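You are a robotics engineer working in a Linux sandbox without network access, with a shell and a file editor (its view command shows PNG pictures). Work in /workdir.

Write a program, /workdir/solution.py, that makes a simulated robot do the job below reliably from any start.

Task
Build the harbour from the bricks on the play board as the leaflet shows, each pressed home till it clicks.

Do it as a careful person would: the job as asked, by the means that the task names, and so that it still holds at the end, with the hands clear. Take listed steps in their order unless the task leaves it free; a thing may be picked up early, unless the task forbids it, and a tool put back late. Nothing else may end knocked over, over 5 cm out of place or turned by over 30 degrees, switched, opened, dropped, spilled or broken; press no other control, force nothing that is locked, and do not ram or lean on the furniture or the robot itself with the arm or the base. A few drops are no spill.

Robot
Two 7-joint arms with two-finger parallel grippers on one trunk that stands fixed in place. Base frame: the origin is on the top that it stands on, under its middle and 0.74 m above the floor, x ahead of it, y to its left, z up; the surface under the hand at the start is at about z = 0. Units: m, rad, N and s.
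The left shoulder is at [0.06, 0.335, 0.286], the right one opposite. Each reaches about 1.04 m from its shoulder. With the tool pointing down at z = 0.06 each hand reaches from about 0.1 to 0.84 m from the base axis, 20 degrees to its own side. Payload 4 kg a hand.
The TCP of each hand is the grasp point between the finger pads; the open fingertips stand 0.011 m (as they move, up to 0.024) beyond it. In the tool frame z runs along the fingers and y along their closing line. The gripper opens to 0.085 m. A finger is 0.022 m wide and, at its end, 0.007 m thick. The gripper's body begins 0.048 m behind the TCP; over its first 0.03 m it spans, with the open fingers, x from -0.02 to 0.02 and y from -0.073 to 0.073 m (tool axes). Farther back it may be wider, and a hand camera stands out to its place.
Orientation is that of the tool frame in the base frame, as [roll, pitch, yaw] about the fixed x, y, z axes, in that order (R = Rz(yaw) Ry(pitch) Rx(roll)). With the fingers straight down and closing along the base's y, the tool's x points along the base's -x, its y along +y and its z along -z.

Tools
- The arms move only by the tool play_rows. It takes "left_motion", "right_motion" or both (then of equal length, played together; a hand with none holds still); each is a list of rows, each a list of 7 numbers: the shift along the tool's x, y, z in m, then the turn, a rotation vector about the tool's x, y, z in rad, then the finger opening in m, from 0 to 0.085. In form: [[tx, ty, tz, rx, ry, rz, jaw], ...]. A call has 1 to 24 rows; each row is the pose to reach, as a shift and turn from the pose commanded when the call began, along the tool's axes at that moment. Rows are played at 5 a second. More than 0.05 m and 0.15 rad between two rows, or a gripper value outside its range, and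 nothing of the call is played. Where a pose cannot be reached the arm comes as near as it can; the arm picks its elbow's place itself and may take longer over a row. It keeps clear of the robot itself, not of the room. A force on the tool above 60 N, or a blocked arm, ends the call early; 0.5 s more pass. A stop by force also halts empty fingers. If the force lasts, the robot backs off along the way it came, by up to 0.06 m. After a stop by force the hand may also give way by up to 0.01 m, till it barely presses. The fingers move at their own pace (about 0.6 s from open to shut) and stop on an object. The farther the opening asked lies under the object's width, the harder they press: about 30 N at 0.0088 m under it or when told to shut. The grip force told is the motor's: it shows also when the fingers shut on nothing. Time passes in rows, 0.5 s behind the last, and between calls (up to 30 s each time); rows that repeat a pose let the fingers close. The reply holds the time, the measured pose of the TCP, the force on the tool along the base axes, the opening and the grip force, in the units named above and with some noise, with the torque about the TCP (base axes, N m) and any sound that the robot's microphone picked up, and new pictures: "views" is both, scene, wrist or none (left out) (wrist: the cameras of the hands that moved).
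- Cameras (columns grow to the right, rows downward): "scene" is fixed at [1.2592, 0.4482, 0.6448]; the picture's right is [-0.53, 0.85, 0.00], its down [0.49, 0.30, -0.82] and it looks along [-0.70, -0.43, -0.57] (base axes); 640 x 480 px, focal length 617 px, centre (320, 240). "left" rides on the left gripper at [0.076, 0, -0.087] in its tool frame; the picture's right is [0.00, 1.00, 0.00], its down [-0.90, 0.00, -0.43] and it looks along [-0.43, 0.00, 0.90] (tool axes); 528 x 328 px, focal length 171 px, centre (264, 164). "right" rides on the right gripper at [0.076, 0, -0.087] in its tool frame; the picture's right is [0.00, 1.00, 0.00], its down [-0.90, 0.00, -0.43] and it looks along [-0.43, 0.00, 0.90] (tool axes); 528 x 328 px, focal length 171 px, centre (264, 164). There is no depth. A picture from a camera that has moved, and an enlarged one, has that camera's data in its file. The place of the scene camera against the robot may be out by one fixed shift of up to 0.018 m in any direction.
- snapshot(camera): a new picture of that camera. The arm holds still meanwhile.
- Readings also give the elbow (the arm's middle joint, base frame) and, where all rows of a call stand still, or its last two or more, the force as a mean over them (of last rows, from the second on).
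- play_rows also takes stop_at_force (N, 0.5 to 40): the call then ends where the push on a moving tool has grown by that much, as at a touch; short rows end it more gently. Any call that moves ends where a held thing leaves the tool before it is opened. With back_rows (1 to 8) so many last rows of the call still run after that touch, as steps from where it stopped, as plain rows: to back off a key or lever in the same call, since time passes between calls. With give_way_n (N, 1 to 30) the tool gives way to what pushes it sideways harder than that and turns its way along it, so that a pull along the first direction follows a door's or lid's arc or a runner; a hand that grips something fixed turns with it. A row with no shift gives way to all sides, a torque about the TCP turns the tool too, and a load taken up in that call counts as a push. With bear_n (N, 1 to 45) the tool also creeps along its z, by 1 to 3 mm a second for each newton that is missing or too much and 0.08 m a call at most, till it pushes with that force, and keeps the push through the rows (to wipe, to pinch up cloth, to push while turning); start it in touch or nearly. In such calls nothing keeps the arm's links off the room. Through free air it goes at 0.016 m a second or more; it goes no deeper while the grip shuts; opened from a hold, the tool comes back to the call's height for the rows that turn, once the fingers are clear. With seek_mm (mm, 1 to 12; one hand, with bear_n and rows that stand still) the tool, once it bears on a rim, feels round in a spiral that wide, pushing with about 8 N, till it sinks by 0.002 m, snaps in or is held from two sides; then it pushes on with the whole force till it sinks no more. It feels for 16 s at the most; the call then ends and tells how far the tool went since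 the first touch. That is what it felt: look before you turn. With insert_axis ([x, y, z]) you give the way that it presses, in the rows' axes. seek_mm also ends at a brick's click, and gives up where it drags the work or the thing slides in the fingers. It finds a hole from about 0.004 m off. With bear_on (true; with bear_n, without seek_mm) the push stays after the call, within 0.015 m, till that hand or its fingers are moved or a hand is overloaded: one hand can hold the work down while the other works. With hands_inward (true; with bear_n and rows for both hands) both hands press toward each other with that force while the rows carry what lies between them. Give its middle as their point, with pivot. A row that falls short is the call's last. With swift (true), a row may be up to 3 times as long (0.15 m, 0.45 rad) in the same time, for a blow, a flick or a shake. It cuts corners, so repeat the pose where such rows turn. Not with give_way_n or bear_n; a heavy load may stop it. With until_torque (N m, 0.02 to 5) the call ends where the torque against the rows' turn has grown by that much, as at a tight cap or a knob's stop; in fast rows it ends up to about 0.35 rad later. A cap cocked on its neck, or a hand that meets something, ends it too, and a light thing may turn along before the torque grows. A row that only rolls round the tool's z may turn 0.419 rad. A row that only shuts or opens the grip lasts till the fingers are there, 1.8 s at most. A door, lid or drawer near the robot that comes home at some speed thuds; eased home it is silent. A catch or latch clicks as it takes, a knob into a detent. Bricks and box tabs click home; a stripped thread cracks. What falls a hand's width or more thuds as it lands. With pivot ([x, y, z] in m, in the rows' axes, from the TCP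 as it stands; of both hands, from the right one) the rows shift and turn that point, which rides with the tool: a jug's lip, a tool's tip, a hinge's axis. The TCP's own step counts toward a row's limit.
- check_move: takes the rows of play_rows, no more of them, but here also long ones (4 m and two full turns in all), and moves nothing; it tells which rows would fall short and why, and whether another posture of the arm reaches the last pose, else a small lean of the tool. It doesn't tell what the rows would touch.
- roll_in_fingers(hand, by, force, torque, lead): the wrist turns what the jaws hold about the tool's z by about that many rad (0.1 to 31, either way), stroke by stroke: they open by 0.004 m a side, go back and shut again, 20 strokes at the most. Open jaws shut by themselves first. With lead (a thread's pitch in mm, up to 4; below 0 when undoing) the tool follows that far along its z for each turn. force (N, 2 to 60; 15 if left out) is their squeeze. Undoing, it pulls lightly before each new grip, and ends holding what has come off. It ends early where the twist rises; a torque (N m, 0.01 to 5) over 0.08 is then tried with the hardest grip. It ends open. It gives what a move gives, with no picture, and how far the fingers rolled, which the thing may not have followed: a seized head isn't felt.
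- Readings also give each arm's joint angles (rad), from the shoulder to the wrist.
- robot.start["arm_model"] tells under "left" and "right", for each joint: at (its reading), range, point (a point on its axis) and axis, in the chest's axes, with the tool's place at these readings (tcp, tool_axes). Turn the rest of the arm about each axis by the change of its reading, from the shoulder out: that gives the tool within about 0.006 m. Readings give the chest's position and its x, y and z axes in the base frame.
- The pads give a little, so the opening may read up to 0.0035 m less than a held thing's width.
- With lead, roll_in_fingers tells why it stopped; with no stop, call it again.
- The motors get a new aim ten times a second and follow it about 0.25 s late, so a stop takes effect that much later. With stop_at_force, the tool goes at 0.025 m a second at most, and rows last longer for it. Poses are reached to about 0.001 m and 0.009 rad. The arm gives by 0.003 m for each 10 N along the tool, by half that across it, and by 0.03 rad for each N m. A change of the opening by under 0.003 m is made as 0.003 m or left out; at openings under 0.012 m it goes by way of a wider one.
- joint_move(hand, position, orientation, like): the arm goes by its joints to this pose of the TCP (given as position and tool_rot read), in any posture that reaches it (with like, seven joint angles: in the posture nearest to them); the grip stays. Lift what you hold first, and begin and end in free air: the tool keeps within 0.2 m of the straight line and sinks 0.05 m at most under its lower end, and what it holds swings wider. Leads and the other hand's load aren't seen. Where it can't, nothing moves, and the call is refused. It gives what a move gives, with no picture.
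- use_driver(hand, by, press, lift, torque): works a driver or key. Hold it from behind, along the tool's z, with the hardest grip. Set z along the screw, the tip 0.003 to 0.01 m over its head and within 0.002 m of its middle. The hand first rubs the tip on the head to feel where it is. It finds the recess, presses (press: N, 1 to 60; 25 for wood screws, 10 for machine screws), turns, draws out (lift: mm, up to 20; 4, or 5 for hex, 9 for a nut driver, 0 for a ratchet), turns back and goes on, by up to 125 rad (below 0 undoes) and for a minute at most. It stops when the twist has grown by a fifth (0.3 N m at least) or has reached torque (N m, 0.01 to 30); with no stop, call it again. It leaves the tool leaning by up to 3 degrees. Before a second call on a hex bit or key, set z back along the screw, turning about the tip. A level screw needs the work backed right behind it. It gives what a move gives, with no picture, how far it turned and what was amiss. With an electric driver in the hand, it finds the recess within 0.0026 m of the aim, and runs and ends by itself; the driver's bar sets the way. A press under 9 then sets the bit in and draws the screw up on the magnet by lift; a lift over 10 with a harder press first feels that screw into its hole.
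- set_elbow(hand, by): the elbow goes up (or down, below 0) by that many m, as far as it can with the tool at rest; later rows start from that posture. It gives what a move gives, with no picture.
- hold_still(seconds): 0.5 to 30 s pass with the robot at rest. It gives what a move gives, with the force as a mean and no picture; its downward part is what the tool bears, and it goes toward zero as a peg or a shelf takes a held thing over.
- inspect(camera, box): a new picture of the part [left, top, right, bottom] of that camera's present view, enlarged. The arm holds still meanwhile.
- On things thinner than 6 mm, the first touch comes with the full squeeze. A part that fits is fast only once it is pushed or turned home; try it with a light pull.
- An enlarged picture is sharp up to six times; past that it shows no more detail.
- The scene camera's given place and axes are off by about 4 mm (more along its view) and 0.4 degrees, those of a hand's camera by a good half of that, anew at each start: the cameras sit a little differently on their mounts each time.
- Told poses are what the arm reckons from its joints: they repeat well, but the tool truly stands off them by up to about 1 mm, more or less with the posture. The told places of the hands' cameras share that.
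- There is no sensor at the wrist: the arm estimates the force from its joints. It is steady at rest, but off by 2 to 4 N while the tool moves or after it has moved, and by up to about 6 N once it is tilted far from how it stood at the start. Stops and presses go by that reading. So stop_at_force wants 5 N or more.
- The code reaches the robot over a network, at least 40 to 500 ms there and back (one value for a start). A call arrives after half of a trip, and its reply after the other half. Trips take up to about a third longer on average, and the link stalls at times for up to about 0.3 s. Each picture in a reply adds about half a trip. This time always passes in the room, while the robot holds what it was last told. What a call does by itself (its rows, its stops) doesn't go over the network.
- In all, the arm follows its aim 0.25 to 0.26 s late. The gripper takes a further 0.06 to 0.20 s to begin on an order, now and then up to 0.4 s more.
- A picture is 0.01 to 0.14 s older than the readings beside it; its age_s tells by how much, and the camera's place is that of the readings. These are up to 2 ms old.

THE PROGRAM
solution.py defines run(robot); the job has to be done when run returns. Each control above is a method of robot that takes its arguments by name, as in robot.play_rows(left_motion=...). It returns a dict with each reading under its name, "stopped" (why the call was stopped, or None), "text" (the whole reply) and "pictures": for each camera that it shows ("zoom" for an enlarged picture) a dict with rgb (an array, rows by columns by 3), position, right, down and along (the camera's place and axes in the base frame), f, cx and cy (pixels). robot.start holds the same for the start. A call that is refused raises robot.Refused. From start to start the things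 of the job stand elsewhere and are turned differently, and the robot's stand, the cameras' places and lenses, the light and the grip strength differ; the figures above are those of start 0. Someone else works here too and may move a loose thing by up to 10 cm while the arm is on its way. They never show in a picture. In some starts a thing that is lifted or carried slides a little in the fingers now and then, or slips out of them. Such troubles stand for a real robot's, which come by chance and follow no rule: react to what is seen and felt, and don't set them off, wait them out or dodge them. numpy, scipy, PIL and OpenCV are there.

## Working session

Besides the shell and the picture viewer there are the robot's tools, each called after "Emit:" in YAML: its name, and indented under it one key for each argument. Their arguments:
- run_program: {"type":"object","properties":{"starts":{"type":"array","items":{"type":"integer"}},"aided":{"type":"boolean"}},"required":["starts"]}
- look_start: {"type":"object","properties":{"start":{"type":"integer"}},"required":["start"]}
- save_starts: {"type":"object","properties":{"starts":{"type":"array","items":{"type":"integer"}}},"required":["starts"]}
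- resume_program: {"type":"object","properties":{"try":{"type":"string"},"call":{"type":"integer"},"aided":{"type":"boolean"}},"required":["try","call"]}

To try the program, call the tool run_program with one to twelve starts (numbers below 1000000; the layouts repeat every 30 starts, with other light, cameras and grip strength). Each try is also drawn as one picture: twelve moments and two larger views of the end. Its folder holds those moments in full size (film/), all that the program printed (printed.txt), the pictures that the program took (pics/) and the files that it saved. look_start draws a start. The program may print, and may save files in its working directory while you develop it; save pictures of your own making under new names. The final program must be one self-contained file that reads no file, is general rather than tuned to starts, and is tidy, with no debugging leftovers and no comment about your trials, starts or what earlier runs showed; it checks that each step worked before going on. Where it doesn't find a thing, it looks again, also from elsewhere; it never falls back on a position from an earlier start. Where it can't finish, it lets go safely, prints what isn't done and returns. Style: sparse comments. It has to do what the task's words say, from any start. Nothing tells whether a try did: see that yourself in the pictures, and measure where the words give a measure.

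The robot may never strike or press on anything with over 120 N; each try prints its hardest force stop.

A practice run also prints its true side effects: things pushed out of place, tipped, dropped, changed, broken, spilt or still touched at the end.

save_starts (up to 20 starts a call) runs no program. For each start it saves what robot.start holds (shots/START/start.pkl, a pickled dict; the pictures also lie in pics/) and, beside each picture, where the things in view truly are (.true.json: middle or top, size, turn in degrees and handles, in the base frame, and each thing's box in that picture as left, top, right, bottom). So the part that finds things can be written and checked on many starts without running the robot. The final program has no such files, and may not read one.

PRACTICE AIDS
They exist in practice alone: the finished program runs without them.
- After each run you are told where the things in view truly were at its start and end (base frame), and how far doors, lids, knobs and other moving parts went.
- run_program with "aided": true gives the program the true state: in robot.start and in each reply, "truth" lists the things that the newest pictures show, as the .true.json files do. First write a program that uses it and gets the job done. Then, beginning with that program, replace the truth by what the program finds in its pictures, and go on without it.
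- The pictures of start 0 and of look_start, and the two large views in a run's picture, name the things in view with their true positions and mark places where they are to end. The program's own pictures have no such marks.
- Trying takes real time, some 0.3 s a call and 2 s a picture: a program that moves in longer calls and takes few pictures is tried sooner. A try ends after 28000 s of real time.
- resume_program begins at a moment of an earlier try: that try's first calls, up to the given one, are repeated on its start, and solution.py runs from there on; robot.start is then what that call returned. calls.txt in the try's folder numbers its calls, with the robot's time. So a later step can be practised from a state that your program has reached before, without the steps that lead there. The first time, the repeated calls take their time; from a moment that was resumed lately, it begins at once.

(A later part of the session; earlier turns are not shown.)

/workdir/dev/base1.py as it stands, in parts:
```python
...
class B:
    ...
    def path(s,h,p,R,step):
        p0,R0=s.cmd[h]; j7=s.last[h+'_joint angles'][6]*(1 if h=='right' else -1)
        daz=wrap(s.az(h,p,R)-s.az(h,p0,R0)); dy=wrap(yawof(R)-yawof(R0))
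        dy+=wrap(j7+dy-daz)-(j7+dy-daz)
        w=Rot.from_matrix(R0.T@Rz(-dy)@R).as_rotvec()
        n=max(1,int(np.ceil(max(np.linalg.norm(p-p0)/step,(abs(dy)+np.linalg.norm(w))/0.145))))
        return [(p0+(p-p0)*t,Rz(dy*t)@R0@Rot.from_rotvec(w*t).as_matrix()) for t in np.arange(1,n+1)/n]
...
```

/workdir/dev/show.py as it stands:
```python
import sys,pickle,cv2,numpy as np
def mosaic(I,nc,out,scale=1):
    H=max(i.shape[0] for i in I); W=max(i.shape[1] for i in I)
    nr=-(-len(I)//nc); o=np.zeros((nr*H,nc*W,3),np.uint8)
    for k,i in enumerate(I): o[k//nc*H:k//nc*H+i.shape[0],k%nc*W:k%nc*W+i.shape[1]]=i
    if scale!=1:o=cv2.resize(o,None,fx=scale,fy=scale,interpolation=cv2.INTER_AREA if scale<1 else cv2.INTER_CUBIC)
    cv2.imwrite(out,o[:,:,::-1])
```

```bash
cd /workdir && cat src/d_arm.py src/e_plan.py
```

```text
# ---------------------------------------------------------------- the arms

UPPER_ARM, FOREARM = 0.4208, 0.3143
NEAREST, FARTHEST = 0.265, 0.722
ROW_TURN = 0.14


def tool_yaw(T):
    return np.arctan2(T[1, 0] + T[0, 1], T[0, 0] - T[1, 1])


def lean(T):
    return np.pi - tilt(T)


def backed(T, by):
    return shifted(T, -by * T[:3, 2])


def line(start, goal, step):
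    """Poses from start to goal, no farther apart than a row may be."""
    way, spin = goal[:3, 3] - start[:3, 3], rotvec(inverse(start) @ goal)
    count = max(1, int(np.ceil(max(np.linalg.norm(way) / step, np.linalg.norm(spin) / ROW_TURN))))
    return [frame(start[:3, :3] @ turn(t * spin), start[:3, 3] + t * way) for t in np.arange(1, count + 1) / count]


class Hand:
    """One arm with its gripper and its camera."""

    def __init__(self, robot, name):
        self.robot, self.name = robot, name
        self.read(robot.start)
        arm = robot.start['arm_model'][name]
        self.shoulder = np.array([*arm['point'][0][:2], arm['point'][1][2]]) + robot.start['chest position']
        self.sense = -np.sign(np.dot(arm['axis'][6], self.pose[:3, 2]))
        self.rest = frame(pointing_down(0), (0.33, self.shoulder[1], 0.36))
        self.lens = View.of(robot.start['pictures'][name])
        self.mount = inverse(self.pose) @ self.lens.pose
        self.correction, self.gain = np.eye(4), np.ones(3)
        self.jaw = WIDE_OPEN

    def read(self, reply):
        def reading(key):
            return np.array(reply[f'{self.name}_{key}'], float)

        self.pose = frame(Rotation.from_euler('xyz', reading('tool_rot')).as_matrix(), reading('position'))
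        self.force, self.opening = reading('contact_force'), float(reading('opening'))
        self.joints = reading('joint angles')
        self.clicked = any('heard' in row and 'click' in row for row in reply.get('text', '').splitlines())

    def wrist(self, T):
        return T[:3, 3] - WRIST * T[:3, 2] - self.shoulder

    def posture(self, T):
        """The wrist's distance from the shoulder, its bend and its twist, with the elbow up."""
        wrist = self.wrist(T)
        along, reach = unit(wrist), np.linalg.norm(wrist)
        span = np.clip(reach, 0.12, 0.734)
        foot = (UPPER_ARM ** 2 - FOREARM ** 2 + span ** 2) / (2 * span)
        rise = np.sqrt(UPPER_ARM ** 2 - foot ** 2) * unit(Z - along[2] * along)
        forearm = unit((span - foot) * along - rise) @ T[:3, :3]
        return reach, np.arccos(forearm[2]), np.arctan2(forearm[1], forearm[0])

    def strain(self, T):
        """Near zero for an easy pose, infinite for one that the arm cannot take."""
        reach, bend, twist = self.posture(T)
        if not (NEAREST < reach < FARTHEST and 0.25 < bend < 1.95 and abs(twist) < 2.5):
            return np.inf
        return (twist / 2.5) ** 4 + (max(0, reach - 0.68, 0.32 - reach) / 0.035) ** 2 + max(0, 0.5 - bend) * 6

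    def within_reach(self, T, farthest=FARTHEST + 0.006):
        wrist = self.wrist(T)
        out = np.linalg.norm(wrist[:2])
        low, high = np.sqrt(np.maximum(np.array([NEAREST, farthest]) ** 2 - wrist[2] ** 2, 0.2 ** 2))
        return shifted(T, (np.clip(out, low, high) - out) * unit(wrist * (1, 1, 0)))

    def spin_to(self, goal):
        """The turn about the vertical that leads to the goal without passing the wrist's stop."""
        here, there = (np.arctan2(*self.wrist(T)[1::-1]) for T in (self.pose, goal))
        about = self.posture(goal)[2] - self.sense * self.joints[6] + wrap(there - here)
        return about + wrap(tool_yaw(goal) - tool_yaw(self.pose) - about)

    def play(self, poses, **options):
        """Follows the poses; False if the motion was stopped."""
        base = self.pose
        for part in np.array_split(np.array(poses), -(-len(poses) // 21)):
            rows = [[*map(float, T[:3, 3]), *map(float, rotvec(T)), float(self.jaw)] for T in inverse(base) @ part]
            reply = self.robot.play_rows(**{f'{self.name}_motion': rows}, **options)
            self.read(reply)
            if reply['stopped']:
                note('stopped', self.name, reply['stopped'], self.force)  #D
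                return False
            base = part[-1]
        return True

    def glide(self, goal, step=0.02, **options):
        return self.play(line(self.pose, goal, step), **options)

    def set_jaw(self, opening):
        self.jaw = opening
        self.play([self.pose])

    def miss(self, goal):
        """How far the hand is from a pose, with a degree counted as a millimetre."""
        error = inverse(self.pose) @ goal
        return max(np.linalg.norm(error[:3, 3]), np.linalg.norm(rotvec(error)) / DEG * MM)

    def fingers(self):
        return [solid.moved(self.pose) for solid in fingers(round(self.opening / MM)) + [PALM]]

    def picture(self, point=None, radius=None):
        """The camera's whole view, or an enlarged one that shows a ball round the point."""
        size = self.lens.size
        if point is None:
            left, top, zoom = 0, 0, 1
        else:
            camera = View(self.lens.rgb, self.pose @ self.mount, self.lens.f, self.lens.centre)
            pixels = camera.project(point + radius * circle(8))
            low, high = pixels.min(0), pixels.max(0)
            zoom = np.clip((size / (high - low)).min(), 1, 6)
            left, top = np.clip((low + high - size / zoom) / 2, 0, size - size / zoom).astype(int)
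        if zoom < 1.15:
            picture = self.robot.snapshot(camera=self.name)['pictures'][self.name]
        else:
            width, height = (size / zoom).astype(int)
            corners = [int(v) for v in (left, top, left + width, top + height)]
            picture = self.robot.inspect(camera=self.name, box=corners)['pictures']['zoom']
        view = View.of(picture)
        self.pose = view.pose @ inverse(self.mount)
        return View(view.rgb, self.pose @ self.correction @ self.mount, view.f, view.centre)

    def calibrate(self):
        """Finds how the camera truly sits from where it sees the open pads."""
        view, marks = self.picture(apply(self.pose, (11 * MM, 0, -8 * MM)), 38 * MM), pad_marks()
        matcher = Matcher(view, np.zeros_like(view.usable), 28)
        tries = [matcher.best(marks, shifted(self.pose, depth * view.pose[:3, 2]))
                 for depth in np.arange(-10, 10.1, 0.6) * MM]
        fit = refine([view], marks, max(tries, key=lambda t: t[0])[1], spread(0.01, 0.003),
                     (3, 2, 2, 1.5, 1.5, 1.5), anchor=self.pose)
        if fit.support > 0.65:
            self.correction = inverse(fit.pose) @ self.pose @ self.correction
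        note('calibrated', self.name, round(fit.support, 2), self.correction[:3, 3] / MM, rotvec(self.correction) / MM)  #D
        return fit.support > 0.65


# ---------------------------------------------------------------- planning

HOVER = 36 * MM
STAGING = 10


class Bundle:
    """Solids stacked for quick tests."""

    def __init__(self, solids):
        self.corners, self.planes = (np.stack([np.resize(a, (max(map(len, arrays)), a.shape[1])) for a in arrays])
                                     for arrays in ([s.corners for s in solids], [s.planes for s in solids]))


@lru_cache(None)
def empty_hand(millimetres):
    return Bundle(fingers(millimetres) + [PALM] + HOUSING)


def hand_body(opening, load=None):
    if load is None:
        return empty_hand(round(opening / MM))
    return Bundle(fingers(round(opening / MM)) + [PALM] + HOUSING + [load])


def surroundings(board):
    """Room to keep free beside the board: the counter with what stands on it, and the leaflet."""
    x, y = board.half
    return [Solid(apply(board.pose, corners)) for corners in (
        box((-x - 0.5, 0.06), (y + 0.044, y + 0.4), (-0.1, 0.19)),
        box((-x - 0.5, 0.03), (y + 0.135, y + 0.4), (0, 0.45)),
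        np.vstack([box((-x - 0.3, -x - 0.02), (-0.29, 0.29), [0]), box((-x - 0.3, -x - 0.13), (-0.29, 0.29), [0.31])]))]


def column(place, radius, low, high):
    return Solid(np.vstack([radius * circle(8) + (*place[:2], z) for z in (low, high)]))


class Space:
    """What a hand has to keep clear of: small things, fixtures and the ground."""

    def __init__(self, board, things, fixtures):
        self.board, self.count = board, len(things)
        self.solids = Bundle(things + fixtures)
        self.middles = self.solids.corners.mean(1)[:, :2]

    def gaps(self, body, T, lifts=np.zeros(1)):
        """Least distances to the three, for each of the lifts."""
        near = np.linalg.norm(self.middles - T[:2, 3], axis=1) < 0.24
        near[self.count:] = True
        corners, planes = self.solids.corners[near], self.solids.planes[near]
        own_corners, own_planes = apply(T, body.corners), body.planes @ inverse(T)

        def apart(planes, corners, sign):
            distance = corners.transpose(1, 0, 2) @ planes[..., :3].reshape(-1, 3).T
            distance = distance.min(0).reshape(len(corners), *planes.shape[:2]) + planes[..., 3]
            return (distance + sign * lifts[:, None, None, None] * planes[..., 2]).max(-1)

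        gap = np.maximum(apart(planes, own_corners, 1).swapaxes(1, 2), apart(own_planes, corners, -1)).min(-1)
        points = np.vstack([*own_corners, *(own_corners[:2] + np.roll(own_corners[:2], 4, axis=1)) / 2])
        split = near[:self.count].sum()
        return (gap[:, :split].min(1, initial=1), gap[:, split:].min(1),
                (points[:, 2] - self.board.ground(points)).min() + lifts)

    def crowding(self, body, T):
        """Zero with room to spare, infinite if the body would touch something."""
        things, fixtures, ground = np.ravel(self.gaps(body, T)) / MM
        if things < 1.5 or fixtures < 0 or ground < 0.8:
            return np.inf
        return 0.4 * max(0, 6 - things) + 0.1 * max(0, 15 - fixtures) + 0.5 * max(0, 3 - ground)


def route(hand, goal, space, body, low):
    """Poses that lead the hand to the goal, clear of everything; with low, no higher than that needs."""
    start, spin = hand.pose, hand.spin_to(goal)
    way = goal[:3, 3] - start[:3, 3]
    rest = rotvec(start[:3, :3].T @ turn(-spin * Z) @ goal[:3, :3])
    length, turning = np.linalg.norm(way[:2]), abs(spin) + np.linalg.norm(rest)
    lifts = np.arange(0, 0.36, 0.008)
    best = None
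    for begin, end in ((0, 1), (0.5, 1), (0, 0.5)):
        shares = np.linspace(0, 1, 2 + int(max(length / 0.025, turning / (end - begin) / 0.26)))
        floor = np.full_like(shares, min(start[2, 3], goal[2, 3])) if low else start[2, 3] + shares * way[2]
        poses, heights = [], []
        for share, z in zip(shares, floor):
            t = np.clip((share - begin) / (end - begin), 0, 1)
            T = frame(turn(t * spin * Z) @ start[:3, :3] @ turn(t * rest), (*(start[:2, 3] + share * way[:2]), z))
            things, fixtures, ground = space.gaps(body, hand.within_reach(T), lifts)
            free = (things > 10 * MM) & (fixtures > -2 * MM) & (ground > 10 * MM)
            poses.append(T)
            heights.append(z + lifts[free.argmax() if free.any() else np.argmax(np.minimum(things, fixtures))])
        heights[0], heights[-1] = max(heights[0], start[2, 3]), max(heights[-1], goal[2, 3])
        raised = np.mean(heights - floor)
        if best is None or raised < best[0] - 0.015:
            best = raised, poses, np.array(heights), shares * length, floor
        if best[0] < 0.015:
            break
    _, poses, heights, along, floor = best
    slack = np.where(heights > floor, 0.03, 0)[:, None]
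    heights = (heights[:, None] - 1.2 * np.maximum(np.abs(along[:, None] - along) - slack, 0) - 1e3 * (heights <= floor)[:, None])
    heights = np.maximum(heights.max(0), floor)
    corners = [hand.within_reach(shifted(T, (z - T[2, 3]) * Z)) for T, z in zip(poses, heights)]
    return even_rows([start, *corners, goal], 0.03 if low else 0.042)


def even_rows(corners, step):
    """Rows along a chain of poses, as long as the limits allow, with a row at each sharp corner."""
    fine = [T for a, b in zip(corners, corners[1:]) for T in line(a, b, step / 4) for T in [T]]
    rows, last, held = [], corners[0], None
    for T, after in zip(fine, fine[1:] + fine[-1:]):
        ahead = inverse(last) @ after
        before, beyond = T[:3, 3] - last[:3, 3], after[:3, 3] - T[:3, 3]
        sharp = min(np.linalg.norm(before), np.linalg.norm(beyond)) > MM and unit(before) @ unit(beyond) < 0.6
        if sharp or T is after or np.linalg.norm(ahead[:3, 3]) > step or np.linalg.norm(rotvec(ahead)) > ROW_TURN:
            rows.append(T)
            last = T
    return rows


@dataclass
class Grasp:
    """The hold is the tool's pose in the brick's frame."""
    cost: float
    hand: Hand
    brick: Brick
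    hold: np.ndarray
    width: float
    opening: float

    @property
    def tool(self):
        return self.brick.pose @ self.hold

    @property
    def load(self):
        return hull_of(self.brick.shape).moved(inverse(self.hold))


def approaches(brick):
    """Turns of the tool in a brick's frame that set the pads on it, each with a cost."""
    down, upright = -brick.pose[2, :3], tilt(brick.pose) < 45 * DEG
    if brick.shape != 'round':
        axes = [X, Y, Z]
    else:
        axes = list(circle(24)[:12]) if upright else [Z, unit(np.cross(Z, down + 1e-3 * X))]
        axes += [X, Y] * int(tilt(brick.pose) > 135 * DEG)
    for closing in axes + [-axis for axis in axes]:
        if abs(closing @ down) > 0.68 or upright and abs(closing[2]) > 0.5:
            continue
        straight = -Z if upright else unit(down - closing * (closing @ down))
        awkward = 6 * (brick.shape == 'slope' and abs(closing[1]) < 0.5)
        for pitch, roll in product((0, 8, -8, 16, -16, 26, -26, 36, -36, 46, -46, 56, -56), (0, 12, -12, 24, -24)):
            z = turn(pitch * DEG * closing) @ straight
            R = np.c_[np.cross(closing, z), closing, z] @ turn(roll * DEG * X)
            yield awkward + abs(roll) * 0.6 + abs(pitch) * 0.06 * upright, R, roll == 0


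def turns_to_right(shape, down):
    """How many times a brick that lies with this way down has to be turned over."""
    if down[2] < -0.7:
        return 0
    return 2 if down[2] > 0.5 or shape == '2x6' and abs(down[1]) > 0.7 else 1


def landings(shape, hold):
    """Ways to set a held brick down: turns still to do after it, the face it lies on, its turn as it is let go."""
    model = model_of(shape)
    solid, towards = model.solids[0], hold[:3, 2]
    faces = [-Z, Z, unit(towards * (1, 1, 0) + 1e-3 * X)] if shape == 'round' else [-Z, *(
        sign * face for face in lying_faces(shape) for sign in (1, -1) if (solid.planes[:, :3] @ face * sign).max() > 0.99)]
    for face in faces:
        angle = np.arccos(np.clip(face @ towards, -1, 1))
        limit = (27 if face @ hold[:3, 0] > 0 else 57) * DEG
        axis = unit(np.cross(face, towards))
        short = max(0, angle - limit)
        falls = turn((short + 10 * DEG * (short > 0)) * axis) @ face
        weight = solid.corners.mean(0)
        exits = -(solid.planes @ (*weight, 1)) / np.maximum(solid.planes[:, :3] @ falls, 1e-9)
        if short < 45 * DEG and solid.planes[exits.argmin(), :3] @ face > 0.9:
            yield turns_to_right(shape, face), face, facing_down(turn(short * axis) @ face), short


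def seating(hand, seat, hold, width, space):
    """The cost and the tool's pose for pressing a brick in this hold onto its seat."""
    best = np.inf, None
    nx = SHAPES[seat.shape][0]
    grip = apply(hold, (0, 0, fingertip(width) - 6 * MM))
    if lean(hold) > 13 * DEG or np.linalg.norm(grip[:2]) > (7 if nx == 2 else 14) * MM:
        return best
    for quarters in range(0, 4, SHAPES[seat.shape][3]):
        T = seat.pose @ frame(turn(quarters * np.pi / 2 * Z)) @ hold
        cost = max(hand.strain(T), hand.strain(shifted(T, HOVER * Z)))
        if cost < best[0]:
            cost += space.crowding(hand_body(width + 7 * MM), T)
            if cost < best[0]:
                best = cost, T
    return best


def plan_grasp(brick, seat, hands, spaces, limit=np.inf):
    """The best way to take a brick on its way to the seat (or, with no seat, just to move it), or None."""
    model, ways = brick.model, []
    turns = turns_to_right(brick.shape, -brick.pose[2, :3])
    for cost, R, square in approaches(brick):
        width = np.ptp(model.outline @ R[:, 1])
        centre = model.centre + R[:, 1] * (np.ptp(model.outline @ R[:, 1]) / 2 + (model.outline @ R[:, 1]).min()
                                           - model.centre @ R[:, 1])
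        T = brick.pose @ frame(R, centre - fingertip(min(width, WIDE_OPEN)) * R[:, 2])
        if width > 76 * MM or lean(T) > 60 * DEG:
            continue
        cost += 2 * lean(T) ** 2 + 2 * (width > 50 * MM)
        strains = [(hand, hand.strain(T)) for hand in hands]
        direct = square and seat is not None and lean(R) < 10 * DEG
        for hand, strain in strains:
            if strain < np.inf:
                ways.append((cost + strain + STAGING * (not direct), direct, hand, R, centre, width))
    depths = ((2.1, 0), (1.2, 1.5), (0.2, 4)) if brick.shape == 'plate' else ((4.6, 0), (2.4, 0.3), (0, 1.5), (-2.5, 4))
    best = None
    for base, direct, hand, R, centre, width in sorted(ways, key=lambda way: way[0]):
        if base >= limit:
            break
        left = min((landing[0] + landing[3] / 3 for landing in landings(brick.shape, frame(R))), default=np.inf)
        base += STAGING * left * (1.5 if left >= turns > 0 else 1)
        long = np.ptp(model.corners @ R[:, 0]) > 55 * MM and abs(R[2, 0]) < 0.75
        slides = (0, 4.5, -4.5) + (12, -12, 22, -22) * bool(long)
        options = sorted((shallow + 0.2 * abs(slide) + tight, depth, slide, gap) for (depth, shallow), slide, (gap, tight)
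                         in product(depths, slides, ((14, 0), (8, 1.5))))
        for extra, depth, slide, gap in options:
            cost = base + extra
            if cost >= limit:
                break
            hold = frame(R, centre + R @ (slide * MM, 0, depth * MM - fingertip(width)))
            opening, T = min(width + gap * MM, WIDE_OPEN), brick.pose @ hold
            space = spaces[hand]
            worst = min(np.ravel(space.gaps(hand_body(opening), T))) if extra == 0 else 0
            if worst < -16 * MM - 16 * MM * long:
                break
            cost += space.crowding(hand_body(opening), T)
            if cost < limit:
                closed = space.gaps(hand_body(width), T)[2][0]
                cost += np.inf if closed < 0.5 * MM or hand.strain(T) == np.inf else 0
            if cost < limit and direct:
                cost += min(STAGING, seating(hand, seat, hold, width, space)[0])
            if cost < limit:
                best, limit = Grasp(cost, hand, brick, hold, width, opening), cost
    return best


def plan_rest(grasp, seat, hands, spaces, board):
    """Where to set a held brick down so that it is easy to take again: the tool's pose and the brick's, or None."""
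    hand, shape, space = grasp.hand, grasp.brick.shape, spaces[grasp.hand]
    model = model_of(shape)
    spots = apply(board.pose, plane_grid(*(np.arange(-h, h, 0.02) for h in board.half), BOARD_TOP).reshape(-1, 3))
    spots = spots[board.inset(spots) > model.radius + 0.025]
    things = space.solids.planes[:space.count]
    room = np.min([Solid(None, planes).distance(spots + 4 * MM * Z) for planes in things], 0) - model.radius
    aim = hand.pose[:3, 3] if seat is None else (hand.pose[:3, 3] + seat.centre) / 2
    costs = 6 * np.linalg.norm((spots - aim)[:, :2], axis=1) + 150 * np.maximum(0.035 - room, 0)
    costs += 30 * np.maximum(model.radius + 0.07 - board.inset(spots), 0)
    body, ways = hand_body(min(grasp.width + 10 * MM, WIDE_OPEN)), []
    for turns, face, R, short in landings(shape, grasp.hold):
        drop = ((model.outline - model.centre) @ R[2]).min()
        for spot, cost in zip(spots[room > 8 * MM], costs[room > 8 * MM]):
            for yaw in np.arange(0, 360, 30) * DEG:
                ways.append((cost + STAGING * (turns + short / 3), turns, spot, turn(yaw * Z), R, face, drop))
    best, limit, tried = None, np.inf, 0
    for cost, turns, spot, yaw, R, face, drop in sorted(ways, key=lambda way: way[0]):
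        if cost >= limit or tried > 60:
            break
        T = frame(yaw @ R, spot - drop * Z - yaw @ R @ model.centre) @ grasp.hold
        cost += max(hand.strain(T), hand.strain(shifted(T, 0.04 * Z)))
        if cost >= limit:
            continue
        T = shifted(T, max(0, 1.5 * MM - space.gaps(body, T)[2][0]) * Z)
        cost += space.crowding(body, T)
        flat = yaw @ facing_down(face)
        pose = frame(flat, spot - ((model.corners - model.centre) @ flat[2]).min() * Z - flat @ model.centre)
        if cost < limit and seat is not None:
            placing = [h for h in hands if h.strain(h.within_reach(seat.pose)) is not None]
            after = plan_grasp(Brick(grasp.brick.colour, shape, pose), seat, placing, spaces,
                               min(limit - cost + 0.5, 8) + 2 * STAGING * turns) if turns == 0 else None
            cost += 0 if turns else STAGING if after is None else max(0, after.cost - 1.5)
            tried += after is not None or turns > 0
        if cost < limit:
            best, limit = (T, pose), cost
    return best
```

View /workdir/start0/pics/000_scene.png

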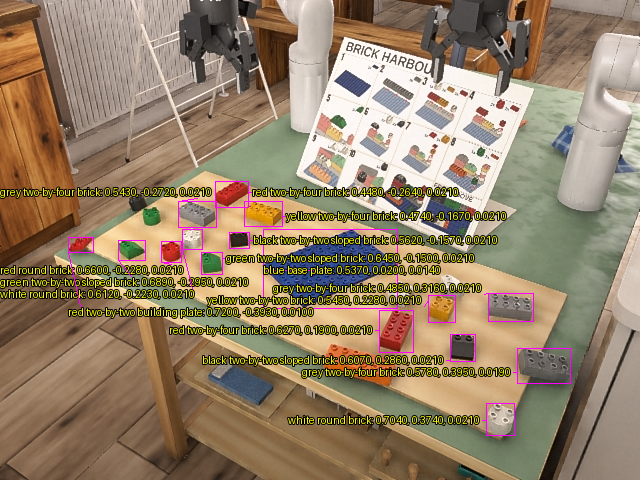

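```bash
cd /workdir && cat dev/lib.py dev/t_find.py dev/base1.py solution.py; ls runs; ls runs/004_start0 runs/004_start0/pics; cat shots/0/pics/*scene.true.json | head -60
```

```text
import sys,glob,time,pickle,os; sys.path.insert(0,'/workdir/dev')
for _f in sorted(glob.glob('/workdir/src/*.py')): exec(compile(open(_f).read(),_f,'exec'))
from show import mosaic
np.set_printoptions(precision=4,suppress=True,linewidth=160)
def shape_of(n):
    for k,s in (('base','base'),('round','round'),('slope','slope'),('building plate','plate'),('four','2x4'),('six','2x6'),('two-by-two','2x2')):
        if k in n:return s
def draw(view,model,T,im=None,k=2,bl=()):
    if im is None: im=cv2.resize((view.rgb*255).clip(0,255).astype(np.uint8),None,fx=k,fy=k,interpolation=cv2.INTER_CUBIC)
    e=Edges(view,model,T,bl)
    if len(e.samples)<3: return im
    o,c=e.measure(2)
    for p,oo,cc in zip(e.pixels,o,c):
        cv2.circle(im,tuple(np.rint(((p+.5)*k-.5)*8).astype(int)),8,(0,255,255) if cc>.4 and abs(oo)<1.2 else (255,0,255),-1,cv2.LINE_AA,3)
    return im
from lib import *
from collections import Counter
def calib(v,T):
    m=pad_marks(); M=Matcher(v,np.zeros_like(v.usable),28)
    T0=max((M.best(m,shifted(T,v.pose[:3,2]*d)) for d in np.arange(-9,9.1,.6)*MM),key=lambda h:h[0])[1]
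    b=refine([v],m,T0,spread(.01,0.003),(3,2,2,1.5,1.5,1.5),anchor=T)
    return inverse(b.pose)@T,b.support
def one(f):
    D=pickle.load(open(f,'rb')); t0=time.time(); out=[]
    rough=board_in_scene(View.of(D['start']['pictures']['scene']))
    C={};G={};V=[]
    for p in D['pics']:
        T=frame(p['pose'][1],p['pose'][0]); v=View.of(p['pic']); h=p['hand']
        if p['tag']=='pads': C[h],s=calib(v,T); G[h]=np.ones(3); continue
        v=View(v.rgb,T@C[h]@inverse(T)@v.pose,v.f,v.centre)
        v.hide([s.moved(T) for s in fingers(round(p['open']/MM))+[PALM]])
        G[h]=v.balance(rough.mask(v,0),G[h]); V.append((p['tag'],v))
    W=[v for t,v in V if t=='wide']
    board=board_in_views(W,rough)
    P=plate_by_colour(W[0],board.pose[:3,3]); fit=fit_plate(W[0],model_of('base'),P,4*MM); tr=D['truth'][0]
    out.append(f"")
    B=[];I=[]
    for t,v in V:
        if t=='tile':
            N=new_bricks(v,board,B); B+=N
            for b in N:
                cr=v.crop(b.centre,b.model.radius+.012,.5*MM); im=cv2.resize(draw(cr,b.model,b.pose),(180,180)); cv2.putText(im,f'{b} {b.support:.2f}',(2,12),0,.45,(0,0,255),1); I.append(im)
    have=Counter((b.colour,b.shape) for b in B); want=Counter(d[:2] for d in DESIGN)
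    E=[]
    for t in D['truth'][1:]:
        b=min(B,key=lambda b:np.linalg.norm(b.centre-t['centre'])); d=(b.centre+STUD_HEIGHT/2*b.pose[:3,2]-t['centre'])*1000
        dy=wrap((heading(b.pose)-t['yaw']*DEG)*4/SHAPES[b.shape][3])*SHAPES[b.shape][3]/4/DEG
        if np.linalg.norm(d)>25: continue
        if np.linalg.norm(d)>5.5 or abs(dy)>5 or abs(tilt(b.pose)/DEG-t['tilt'])>5: out.append(f"\n   OFF {t['name']} {b} {d.round(1)} yaw {dy:.0f} tilt {tilt(b.pose)/DEG:.0f}/{t['tilt']} s {b.support:.2f}")
        else: E.append(d)
    for t,v in V:
        if t=='half':
            S=[v.at_height(middle(m),.02) for _,m,_ in blobs(v,board,[])]
            for b in B:
                if v.shows(b.centre) and min(np.linalg.norm(b.centre-p) for p in S)>.03: out.append(f'[unseen {b}]')
            out.append(f'rest {len(blobs(v,board,B))}')
    mosaic(I,10,'v/f_'+f.split('start')[1].split('/')[0]+'.png')
    return f"{f[5:16]} {time.time()-t0:.0f}s missing {dict(want-have)} extra {dict(have-want)} minsup {min(b.support for b in B):.2f} err {np.mean(E,0).round(1)} {np.std(E,0).round(1)} "+' '.join(out)
if __name__=='__main__':
    from multiprocessing import Pool
    cv2.setNumThreads(1)
    F=sorted(glob.glob('runs/00[78]_*/data.pkl'))
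    if len(sys.argv)>1: F=[f for f in F if f.split('start')[1].split('/')[0] in sys.argv[1:]]
    with Pool(2) as p:
        for r in p.imap(one,F): print(r,flush=True)
import numpy as np, cv2, pickle, time
from scipy.spatial.transform import Rotation as Rot
np.set_printoptions(precision=4,suppress=True,linewidth=160)
def Rz(a): return Rot.from_euler('z',a).as_matrix()
def down(yaw): return Rz(yaw)@np.diag([1.,-1,-1])
def wrap(a): return (a+np.pi)%(2*np.pi)-np.pi
SH={'left':np.array([0.06,0.33,0.286]),'right':np.array([0.06,-0.33,0.286])}
def yawof(R): return np.arctan2(R[1,0]+R[0,1],R[0,0]-R[1,1])
def project(pic,P):
    d=np.asarray(P)-pic['position']; z=d@pic['along']
    return np.stack([pic['cx']+pic['f']*(d@pic['right'])/z,pic['cy']+pic['f']*(d@pic['down'])/z],-1),z
class B:
    def __init__(s,robot):
        s.r=robot; s.last=robot.start; s.jaw={h:min(0.085,robot.start[h+'_opening']) for h in SH}; s.log=[]
        s.cmd={h:s.pose(h) for h in SH}; s.quiet=False
    def pose(s,h):
        return np.array(s.last[h+'_position']),Rot.from_euler('xyz',s.last[h+'_tool_rot']).as_matrix()
    def call(s,name,**k):
        r=getattr(s.r,name)(**k)
        if 'left_position' in r: s.last=r
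        return r
    def az(s,h,p,R):
        w=p-0.31*R[:,2]-SH[h]; return np.arctan2(w[1],w[0])
    def path(s,h,p,R,step):
        p0,R0=s.cmd[h]; j7=s.last[h+'_joint angles'][6]*(1 if h=='right' else -1)
        daz=wrap(s.az(h,p,R)-s.az(h,p0,R0)); dy=wrap(yawof(R)-yawof(R0))
        dy+=wrap(j7+dy-daz)-(j7+dy-daz)
        w=Rot.from_matrix(R0.T@Rz(-dy)@R).as_rotvec()
        n=max(1,int(np.ceil(max(np.linalg.norm(p-p0)/step,(abs(dy)+np.linalg.norm(w))/0.145))))
        return [(p0+(p-p0)*t,Rz(dy*t)@R0@Rot.from_rotvec(w*t).as_matrix()) for t in np.arange(1,n+1)/n]
    def play(s,paths,**k):
        n=max(len(v) for v in paths.values())
        paths={h:v+[v[-1]]*(n-len(v)) for h,v in paths.items()}
        m=int(np.ceil(n/np.ceil(n/21)))
        for i in range(0,n,m):
            a={}
            for h,v in paths.items():
                p0,R0=s.cmd[h]
                a[h+'_motion']=[[*map(float,R0.T@(p-p0)),*map(float,Rot.from_matrix(R0.T@R).as_rotvec()),s.jaw[h]] for p,R in v[i:i+m]]
            kk=dict(k)
            if i+m<n: kk.pop('views',None)
            r=s.call('play_rows',**a,**kk)
            for h,v in paths.items(): s.cmd[h]=s.pose(h) if r['stopped'] else v[i:i+m][-1]
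            if r['stopped']: print('STOP',r['stopped']); break
        for h in paths:
            p1,R1=s.pose(h); p,R=paths[h][-1]
            if not s.quiet: print('go',h,r['clock'],'err',((p1-p)*1000).round(1),'rot',(1000*Rot.from_matrix(R1@R.T).as_rotvec()).round(0),'F',r[h+'_contact_force'],'open',r[h+'_opening'],r[h+'_finger_force'],'j',r[h+'_joint angles'],extra(r))
        return r
    def go(s,h,p,R=None,jaw=None,step=0.045,hold=0,**k):
        if R is None:R=s.cmd[h][1]
        if jaw is not None: s.jaw[h]=jaw
        P=s.path(h,np.array(p,float),R,step)
        return s.play({h:P+[P[-1]]*hold},**k)
    def zoom(s,cam,pic,P,mag):
        (u,v),_=project(pic,P)
        H,W=pic['rgb'].shape[:2]; w=W/mag; hh=H/mag
        l=int(np.clip(u-w/2,0,W-w)); t=int(np.clip(v-hh/2,0,H-hh))
        return s.r.inspect(camera=cam,box=[l,t,l+int(w),t+int(round(hh))])
def extra(r):
    return [l for l in r['text'].split('\n') if not l.startswith(('left_','right_','chest','left joints','right joints','clock'))]
def tr(r,n=1):
    return [(t['name'][:9],t['centre'],t['yaw'],t['tilt'],t['foot_top_z']) for t in r['truth'][:n]]
import numpy as np, cv2, pickle, time
from scipy.spatial.transform import Rotation as Rot
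np.set_printoptions(precision=4,suppress=True,linewidth=160)
def Rz(a): return Rot.from_euler('z',a).as_matrix()
def down(yaw): return Rz(yaw)@np.diag([1.,-1,-1])
def wrap(a): return (a+np.pi)%(2*np.pi)-np.pi
SH={'left':np.array([0.06,0.33,0.286]),'right':np.array([0.06,-0.33,0.286])}
def yawof(R): return np.arctan2(R[1,0]+R[0,1],R[0,0]-R[1,1])
def project(pic,P):
    d=np.asarray(P)-pic['position']; z=d@pic['along']
    return np.stack([pic['cx']+pic['f']*(d@pic['right'])/z,pic['cy']+pic['f']*(d@pic['down'])/z],-1),z
class B:
    def __init__(s,robot):
        s.r=robot; s.last=robot.start; s.jaw={h:min(0.085,robot.start[h+'_opening']) for h in SH}; s.log=[]
        s.cmd={h:s.pose(h) for h in SH}; s.quiet=False
    def pose(s,h):
        return np.array(s.last[h+'_position']),Rot.from_euler('xyz',s.last[h+'_tool_rot']).as_matrix()
    def call(s,name,**k):
        r=getattr(s.r,name)(**k)
        if 'left_position' in r: s.last=r
        return r
    def az(s,h,p,R):
        w=p-0.31*R[:,2]-SH[h]; return np.arctan2(w[1],w[0])
    def path(s,h,p,R,step):
        p0,R0=s.cmd[h]; j7=s.last[h+'_joint angles'][6]*(1 if h=='right' else -1)
        daz=wrap(s.az(h,p,R)-s.az(h,p0,R0)); dy=wrap(yawof(R)-yawof(R0))
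        dy+=wrap(j7+dy-daz)-(j7+dy-daz)
        w=Rot.from_matrix(R0.T@Rz(-dy)@R).as_rotvec()
        n=max(1,int(np.ceil(max(np.linalg.norm(p-p0)/step,(abs(dy)+np.linalg.norm(w))/0.145))))
        return [(p0+(p-p0)*t,Rz(dy*t)@R0@Rot.from_rotvec(w*t).as_matrix()) for t in np.arange(1,n+1)/n]
    def play(s,paths,**k):
        n=max(len(v) for v in paths.values())
        paths={h:v+[v[-1]]*(n-len(v)) for h,v in paths.items()}
        m=int(np.ceil(n/np.ceil(n/21)))
        for i in range(0,n,m):
            a={}
            for h,v in paths.items():
                p0,R0=s.cmd[h]
                a[h+'_motion']=[[*map(float,R0.T@(p-p0)),*map(float,Rot.from_matrix(R0.T@R).as_rotvec()),s.jaw[h]] for p,R in v[i:i+m]]
            kk=dict(k)
            if i+m<n: kk.pop('views',None)
            r=s.call('play_rows',**a,**kk)
            for h,v in paths.items(): s.cmd[h]=s.pose(h) if r['stopped'] else v[i:i+m][-1]
            if r['stopped']: print('STOP',r['stopped']); break
        for h in paths:
            p1,R1=s.pose(h); p,R=paths[h][-1]
            if not s.quiet: print('go',h,r['clock'],'err',((p1-p)*1000).round(1),'rot',(1000*Rot.from_matrix(R1@R.T).as_rotvec()).round(0),'F',r[h+'_contact_force'],'open',r[h+'_opening'],r[h+'_finger_force'],'j',r[h+'_joint angles'],extra(r))
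        return r
    def go(s,h,p,R=None,jaw=None,step=0.045,hold=0,**k):
        if R is None:R=s.cmd[h][1]
        if jaw is not None: s.jaw[h]=jaw
        P=s.path(h,np.array(p,float),R,step)
        return s.play({h:P+[P[-1]]*hold},**k)
    def zoom(s,cam,pic,P,mag):
        (u,v),_=project(pic,P)
        H,W=pic['rgb'].shape[:2]; w=W/mag; hh=H/mag
        l=int(np.clip(u-w/2,0,W-w)); t=int(np.clip(v-hh/2,0,H-hh))
        return s.r.inspect(camera=cam,box=[l,t,l+int(w),t+int(round(hh))])
def extra(r):
    return [l for l in r['text'].split('\n') if not l.startswith(('left_','right_','chest','left joints','right joints','clock'))]
def tr(r,n=1):
    return [(t['name'][:9],t['centre'],t['yaw'],t['tilt'],t['foot_top_z']) for t in r['truth'][:n]]
def run(robot):
    b=B(robot); b.quiet=True; D=[]
    sc=robot.start['pictures']['scene']
    p=np.array([0.62,0.10,0.20]); d=sc['position']-p; az=np.arctan2(d[1],d[0])
    b.go('right',[0.33,-0.33,0.36],down(0))
    for yaw,jaws in ((az,(0.085,0.046,0.032,0.0)),(az-np.pi/2,(0.032,))):
        for j in jaws:
            b.go('left',p,down(yaw),jaw=j,hold=4)
            z=b.zoom('scene',sc,p+[0,0,0.07],2.2)['pictures']['zoom']
            D.append((z,b.pose('left'),b.last['left_opening']))
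    pickle.dump(D,open('data.pkl','wb'))
    print(robot.start['arm_model']['left'])
003_start0
004_start0
005_start0
006_start8
007_start0
007_start27
007_start5
008_start1
008_start11
008_start12
008_start16
008_start2
008_start20
008_start24
008_start26
008_start3
008_start4
008_start6
008_start8
009_start0
runs/004_start0:
calls.txt
film
film.png
pics
printed.txt
solution.py

runs/004_start0/pics:
000_left.json
000_left.png
000_right.json
000_right.png
000_scene.json
000_scene.png
001_right.json
001_right.png
002_zoom.json
002_zoom.png
003_zoom.json
003_zoom.png
008_right.json
008_right.png
009_right.json
009_right.png
009_scene.json
009_scene.png
010_zoom.json
010_zoom.png
011_right.json
011_right.png
012_zoom.json
012_zoom.png
016_right.json
016_right.png
017_zoom.json
017_zoom.png
018_right.json
018_right.png
020_zoom.json
020_zoom.png
022_right.json
022_right.png
022_scene.json
022_scene.png
023_zoom.json
023_zoom.png
024_zoom.json
024_zoom.png
{"time_s": 0.0, "things": [{"name": "blue base plate", "centre": [0.537, 0.02, 0.014], "size": [0.192, 0.128, 0.011], "yaw": -23.0, "tilt": 0, "foot_top_z": [0.009, 0.02], "box": [263, 229, 397, 308]}, {"name": "grey two-by-four brick", "centre": [0.485, 0.316, 0.021], "size": [0.064, 0.032, 0.023], "yaw": -70.0, "tilt": 0, "foot_top_z": [0.009, 0.032], "box": [488, 293, 533, 321]}, {"name": "grey two-by-four brick", "centre": [0.543, -0.272, 0.021], "size": [0.064, 0.032, 0.023], "yaw": 89.0, "tilt": 0, "foot_top_z": [0.009, 0.032], "box": [178, 201, 216, 227]}, {"name": "grey two-by-four brick", "centre": [0.578, 0.395, 0.019], "size": [0.064, 0.032, 0.023], "yaw": -64.0, "tilt": 12, "foot_top_z": [0.0, 0.038], "box": [517, 348, 570, 383]}, {"name": "red two-by-four brick", "centre": [0.627, 0.19, 0.021], "size": [0.064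, 0.032, 0.023], "yaw": -171.0, "tilt": 0, "foot_top_z": [0.009, 0.032], "box": [379, 310, 413, 352]}, {"name": "yellow two-by-four brick", "centre": [0.474, -0.167, 0.021], "size": [0.064, 0.032, 0.023], "yaw": 94.0, "tilt": 0, "foot_top_z": [0.009, 0.032], "box": [244, 201, 282, 226]}, {"name": "white round brick", "centre": [0.704, 0.374, 0.021], "size": [0.032, 0.032, 0.023], "yaw": -91.0, "tilt": 0, "foot_top_z": [0.009, 0.032], "box": [486, 403, 514, 435]}, {"name": "red two-by-four brick", "centre": [0.448, -0.264, 0.021], "size": [0.064, 0.032, 0.023], "yaw": 177.0, "tilt": 0, "foot_top_z": [0.009, 0.032], "box": [215, 181, 248, 207]}, {"name": "red round brick", "centre": [0.66, -0.228, 0.021], "size": [0.032, 0.032, 0.023], "yaw": 166.0, "tilt": 0, "foot_top_z": [0.009, 0.032], "box": [161, 241, 181, 262]}, {"name": "green two-by-two sloped brick", "centre": [0.645, -0.15, 0.021], "size": [0.032, 0.032, 0.023], "yaw": 135.0, "tilt": 0, "foot_top_z": [0.009, 0.032], "box": [201, 252, 222, 274]}, {"name": "green two-by-two sloped brick", "centre": [0.689, -0.295, 0.021], "size": [0.032, 0.032, 0.023], "yaw": 167.0, "tilt": 0, "foot_top_z": [0.009, 0.032], "box": [118, 240, 145, 260]}, {"name": "black two-by-two sloped brick", "centre": [0.562, -0.157, 0.021], "size": [0.032, 0.032, 0.023], "yaw": -137.0, "tilt": 0, "foot_top_z": [0.009, 0.032], "box": [229, 232, 249, 248]}, {"name": "black two-by-two sloped brick", "centre": [0.607, 0.286, 0.021], "size": [0.032, 0.032, 0.023], "yaw": 23.0, "tilt": 0, "foot_top_z": [0.009, 0.032], "box": [450, 334, 475, 361]}, {"name": "white round brick", "centre": [0.612, -0.223, 0.021], "size": [0.032, 0.032, 0.023], "yaw": 92.0, "tilt": 0, "foot_top_z": [0.009, 0.032], "box": [182, 229, 202, 249]}, {"name": "yellow two-by-two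 brick", "centre": [0.545, 0.228, 0.021], "size": [0.032, 0.032, 0.023], "yaw": -86.0, "tilt": 0, "foot_top_z": [0.009, 0.032], "box": [428, 295, 455, 322]}, {"name": "red two-by-two building plate", "centre": [0.72, -0.393, 0.01], "size": [0.032, 0.032, 0.011], "yaw": -72.0, "tilt": 19, "foot_top_z": [0.0, 0.02], "box": [68, 237, 93, 252]}]}
```

```bash
cd /workdir && cat dev/show.py && python3 -c "
import sys; sys.path.insert(0,'dev')
from show import mosaic
import cv2
I=[cv2.cvtColor(cv2.imread('runs/004_start0/pics/'+n+'.png'),cv2.COLOR_BGR2RGB) for n in ['011_right','012_zoom','016_right','017_zoom','018_right','020_zoom']]
print([i.shape for i in I])
mosaic([cv2.resize(i,(528,328)) for i in I],3,'v/a.png')
"; cat runs/004_start0/printed.txt | cut -c1-260 | head -60
```

```text
import sys,pickle,cv2,numpy as np
def mosaic(I,nc,out,scale=1):
    H=max(i.shape[0] for i in I); W=max(i.shape[1] for i in I)
    nr=-(-len(I)//nc); o=np.zeros((nr*H,nc*W,3),np.uint8)
    for k,i in enumerate(I): o[k//nc*H:k//nc*H+i.shape[0],k%nc*W:k%nc*W+i.shape[1]]=i
    if scale!=1:o=cv2.resize(o,None,fx=scale,fy=scale,interpolation=cv2.INTER_AREA if scale<1 else cv2.INTER_CUBIC)
    cv2.imwrite(out,o[:,:,::-1])
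[(328, 528, 3), (328, 528, 3), (328, 528, 3), (328, 528, 3), (328, 528, 3), (328, 528, 3)]
go right 1.7 err mm [ 0.4  0.1 -0.6] rot [-0.0015  0.0021  0.0023] F [-0.4, 1.7, 2.0] open 0.0853 0.1 None
dict_keys(['stopped', 'text', 'clock', 'left_position', 'left_tool_rot', 'left_contact_force', 'left_ft_torque', 'left_opening', 'left_finger_force', 'left_joint angles', 'left_elbow', 'right_position', 'right_tool_rot', 'right_contact_force', 'right_ft_torque
['clock: 1.7']
dict_keys(['stopped', 'text', '3.00 times; it has an f, cx and cy of its own', 'truth', 'pictures']) 3.00 times; it has an f, cx and cy of its own [{'name': 'blue base plate', 'centre': [0.537, 0.02, 0.014], 'size': [0.192, 0.128, 0.011], 'yaw': -23.0, 'tilt':
[{'name': 'blue base plate', 'centre': [0.537, 0.02, 0.014], 'size': [0.192, 0.128, 0.011], 'yaw': -23.0, 'tilt': 0, 'foot_top_z': [0.009, 0.02]}, {'name': 'grey two-by-four brick', 'centre': [0.485, 0.316, 0.021], 'size': [0.064, 0.032, 0.023], 'yaw': -70.0, 
go right 6.0 err mm [-0.7 -0.4  0.7] rot [ 0.002  -0.0016 -0.0053] F [-0.2, -0.3, 1.4] open 0.05 0.0 None
go right 7.3 err mm [-0.6  0.5  0. ] rot [ 0.002   0.0006 -0.0023] F [1.1, 0.2, 2.8] open 0.05 0.0 None
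go right 8.3 err mm [ 1.2 -0.4 -0.3] rot [ 0.002  -0.0006  0.0067] F [1.0, -0.5, 1.4] open 0.05 0.1 None
go right 9.9 err mm [0.1 0.5 0.3] rot [-0.0051 -0.0055 -0.0013] F [1.7, -0.5, 1.6] open 0.0316 29.6 None
['clock: 9.9']
go right 11.2 err mm [-0.8 -1.  -0.2] rot [ 0.0021  0.0056 -0.0013] F [1.7, -0.6, 1.2] open 0.0316 30.2 None
['clock: 11.2']
[{'name': 'blue base plate', 'centre': [0.537, 0.02, 0.014], 'size': [0.192, 0.128, 0.011], 'yaw': -23.0, 'tilt': 0, 'foot_top_z': [0.009, 0.02]}, {'name': 'grey two-by-four brick', 'centre': [0.485, 0.316, 0.021], 'size': [0.064, 0.032, 0.023], 'yaw': -70.0, 
go right 14.6 err mm [ 0.7674  0.3774 -0.3   ] rot [ 0.0004 -0.0002  0.0038] F [0.9, -0.6, 2.2] open 0.0316 29.8 None
[{'name': 'blue base plate', 'centre': [0.537, 0.02, 0.014], 'size': [0.192, 0.128, 0.011], 'yaw': -23.0, 'tilt': 0, 'foot_top_z': [0.009, 0.02]}, {'name': 'grey two-by-four brick', 'centre': [0.485, 0.316, 0.021], 'size': [0.064, 0.032, 0.023], 'yaw': -70.0, 
go right 16.2 err mm [-0.6326  0.1774  0.4   ] rot [ 0.0015 -0.0006 -0.0002] F [1.2, -0.2, 1.3] open 0.0316 30.2 None
go right 17.2 err mm [-0.1326 -0.8226  0.1   ] rot [ 0.0022  0.0012 -0.0002] F [1.2, -0.2, 1.5] open 0.0316 30.4 None
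go right 18.8 err mm [-0.1326  0.8774 19.7   ] rot [0.0022 0.0012 0.0018] F [0.9, -0.7, 1.5] open 0.0316 29.5 stopped in row 4 (right hand): the force on the tool changed by as much as was asked; the commanded pose now lies on the row's line, as far along as t
clock: 18.8
left_position: [0.4237, 0.1776, 0.3359]
left_tool_rot: [-3.141, -0.002, 3.141]
left_contact_force: [-0.1, -0.3, 0.3]
left_ft_torque: [0.01, -0.03, 0.03]
left_opening: 0.0853
left_finger_force: 0.1
left_joint angles: [-0.091, 0.258, -0.634, 1.518, 0.154, 1.415, 2.59]
left_elbow: [0.1631, 0.3459, 0.6941]
right_position: [0.4592, 0.0017, 0.0497]
right_tool_rot: [3.14, -0.002, 2.742]
right_contact_force: [0.9, -0.7, 1.5]
right_ft_torque: [0.23, 0.08, -0.09]
right_opening: 0.0316
right_finger_force: 29.5
right_joint angles: [0.283, 0.929, -0.726, 1.557, 0.717, 0.939, 1.494]
right_elbow: [0.3831, -0.2441, 0.5411]
right joints allow a turn about the tool's z of: [5.934, -1.92]
chest position: [-0.0, -0.0, 0.2857]
chest axes: [[1.0, 0.0, 0.0], [0.0, 1.0, 0.0], [0.0, 0.0, 1.0]]
stopped in row 4 (right hand): the force on the tool changed by as much as was asked; the commanded pose now lies on the row's line, as far along as the tool got
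[{'name': 'blue base plate', 'centre': [0.537, 0.02, 0.014], 'size': [0.192, 0.128, 0.011], 'yaw': -23.0, 'tilt': 0, 'foot_top_z': [0.009, 0.02]}, {'name': 'grey two-by-four brick', 'centre': [0.485, 0.316, 0.021], 'size': [0.064, 0.032, 0.023], 'yaw': -70.0, 
[{'name': 'blue base plate', 'centre': [0.537, 0.02, 0.014], 'size': [0.192, 0.128, 0.011], 'yaw': -23.0, 'tilt': 0, 'foot_top_z': [0.009, 0.02]}, {'name': 'grey two-by-four brick', 'centre': [0.485, 0.316, 0.021], 'size': [0.064, 0.032, 0.023], 'yaw': -70.0, 
clock: 36.8
left_position: [0.4237, 0.1775, 0.3359]
left_tool_rot: [-3.141, -0.002, 3.141]
left_contact_force: [-0.2, -0.2, 0.2]
left_mean force: [-0.15, -0.2, 0.26]
left_ft_torque: [0.02, -0.03, 0.03]
left_opening: 0.0853
left_finger_force: 0.1
left_joint angles: [-0.091, 0.258, -0.634, 1.518, 0.154, 1.415, 2.59]
left_elbow: [0.1631, 0.3459, 0.6941]
right_position: [0.463, 0.002, 0.0484]
right_tool_rot: [3.14, 0.005, 2.726]
right_contact_force: [-0.2, 2.4, 9.3]
right_mean force: [1.01, -0.48, 9.11]
right_ft_torque: [0.12, 0.08, -0.02]
right_opening: 0.0316
right_finger_force: 29.8
right_joint angles: [0.291, 0.929, -0.709, 1.55, 0.712, 0.932, 1.487]
right_elbow: [0.3819, -0.241, 0.5408]
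```

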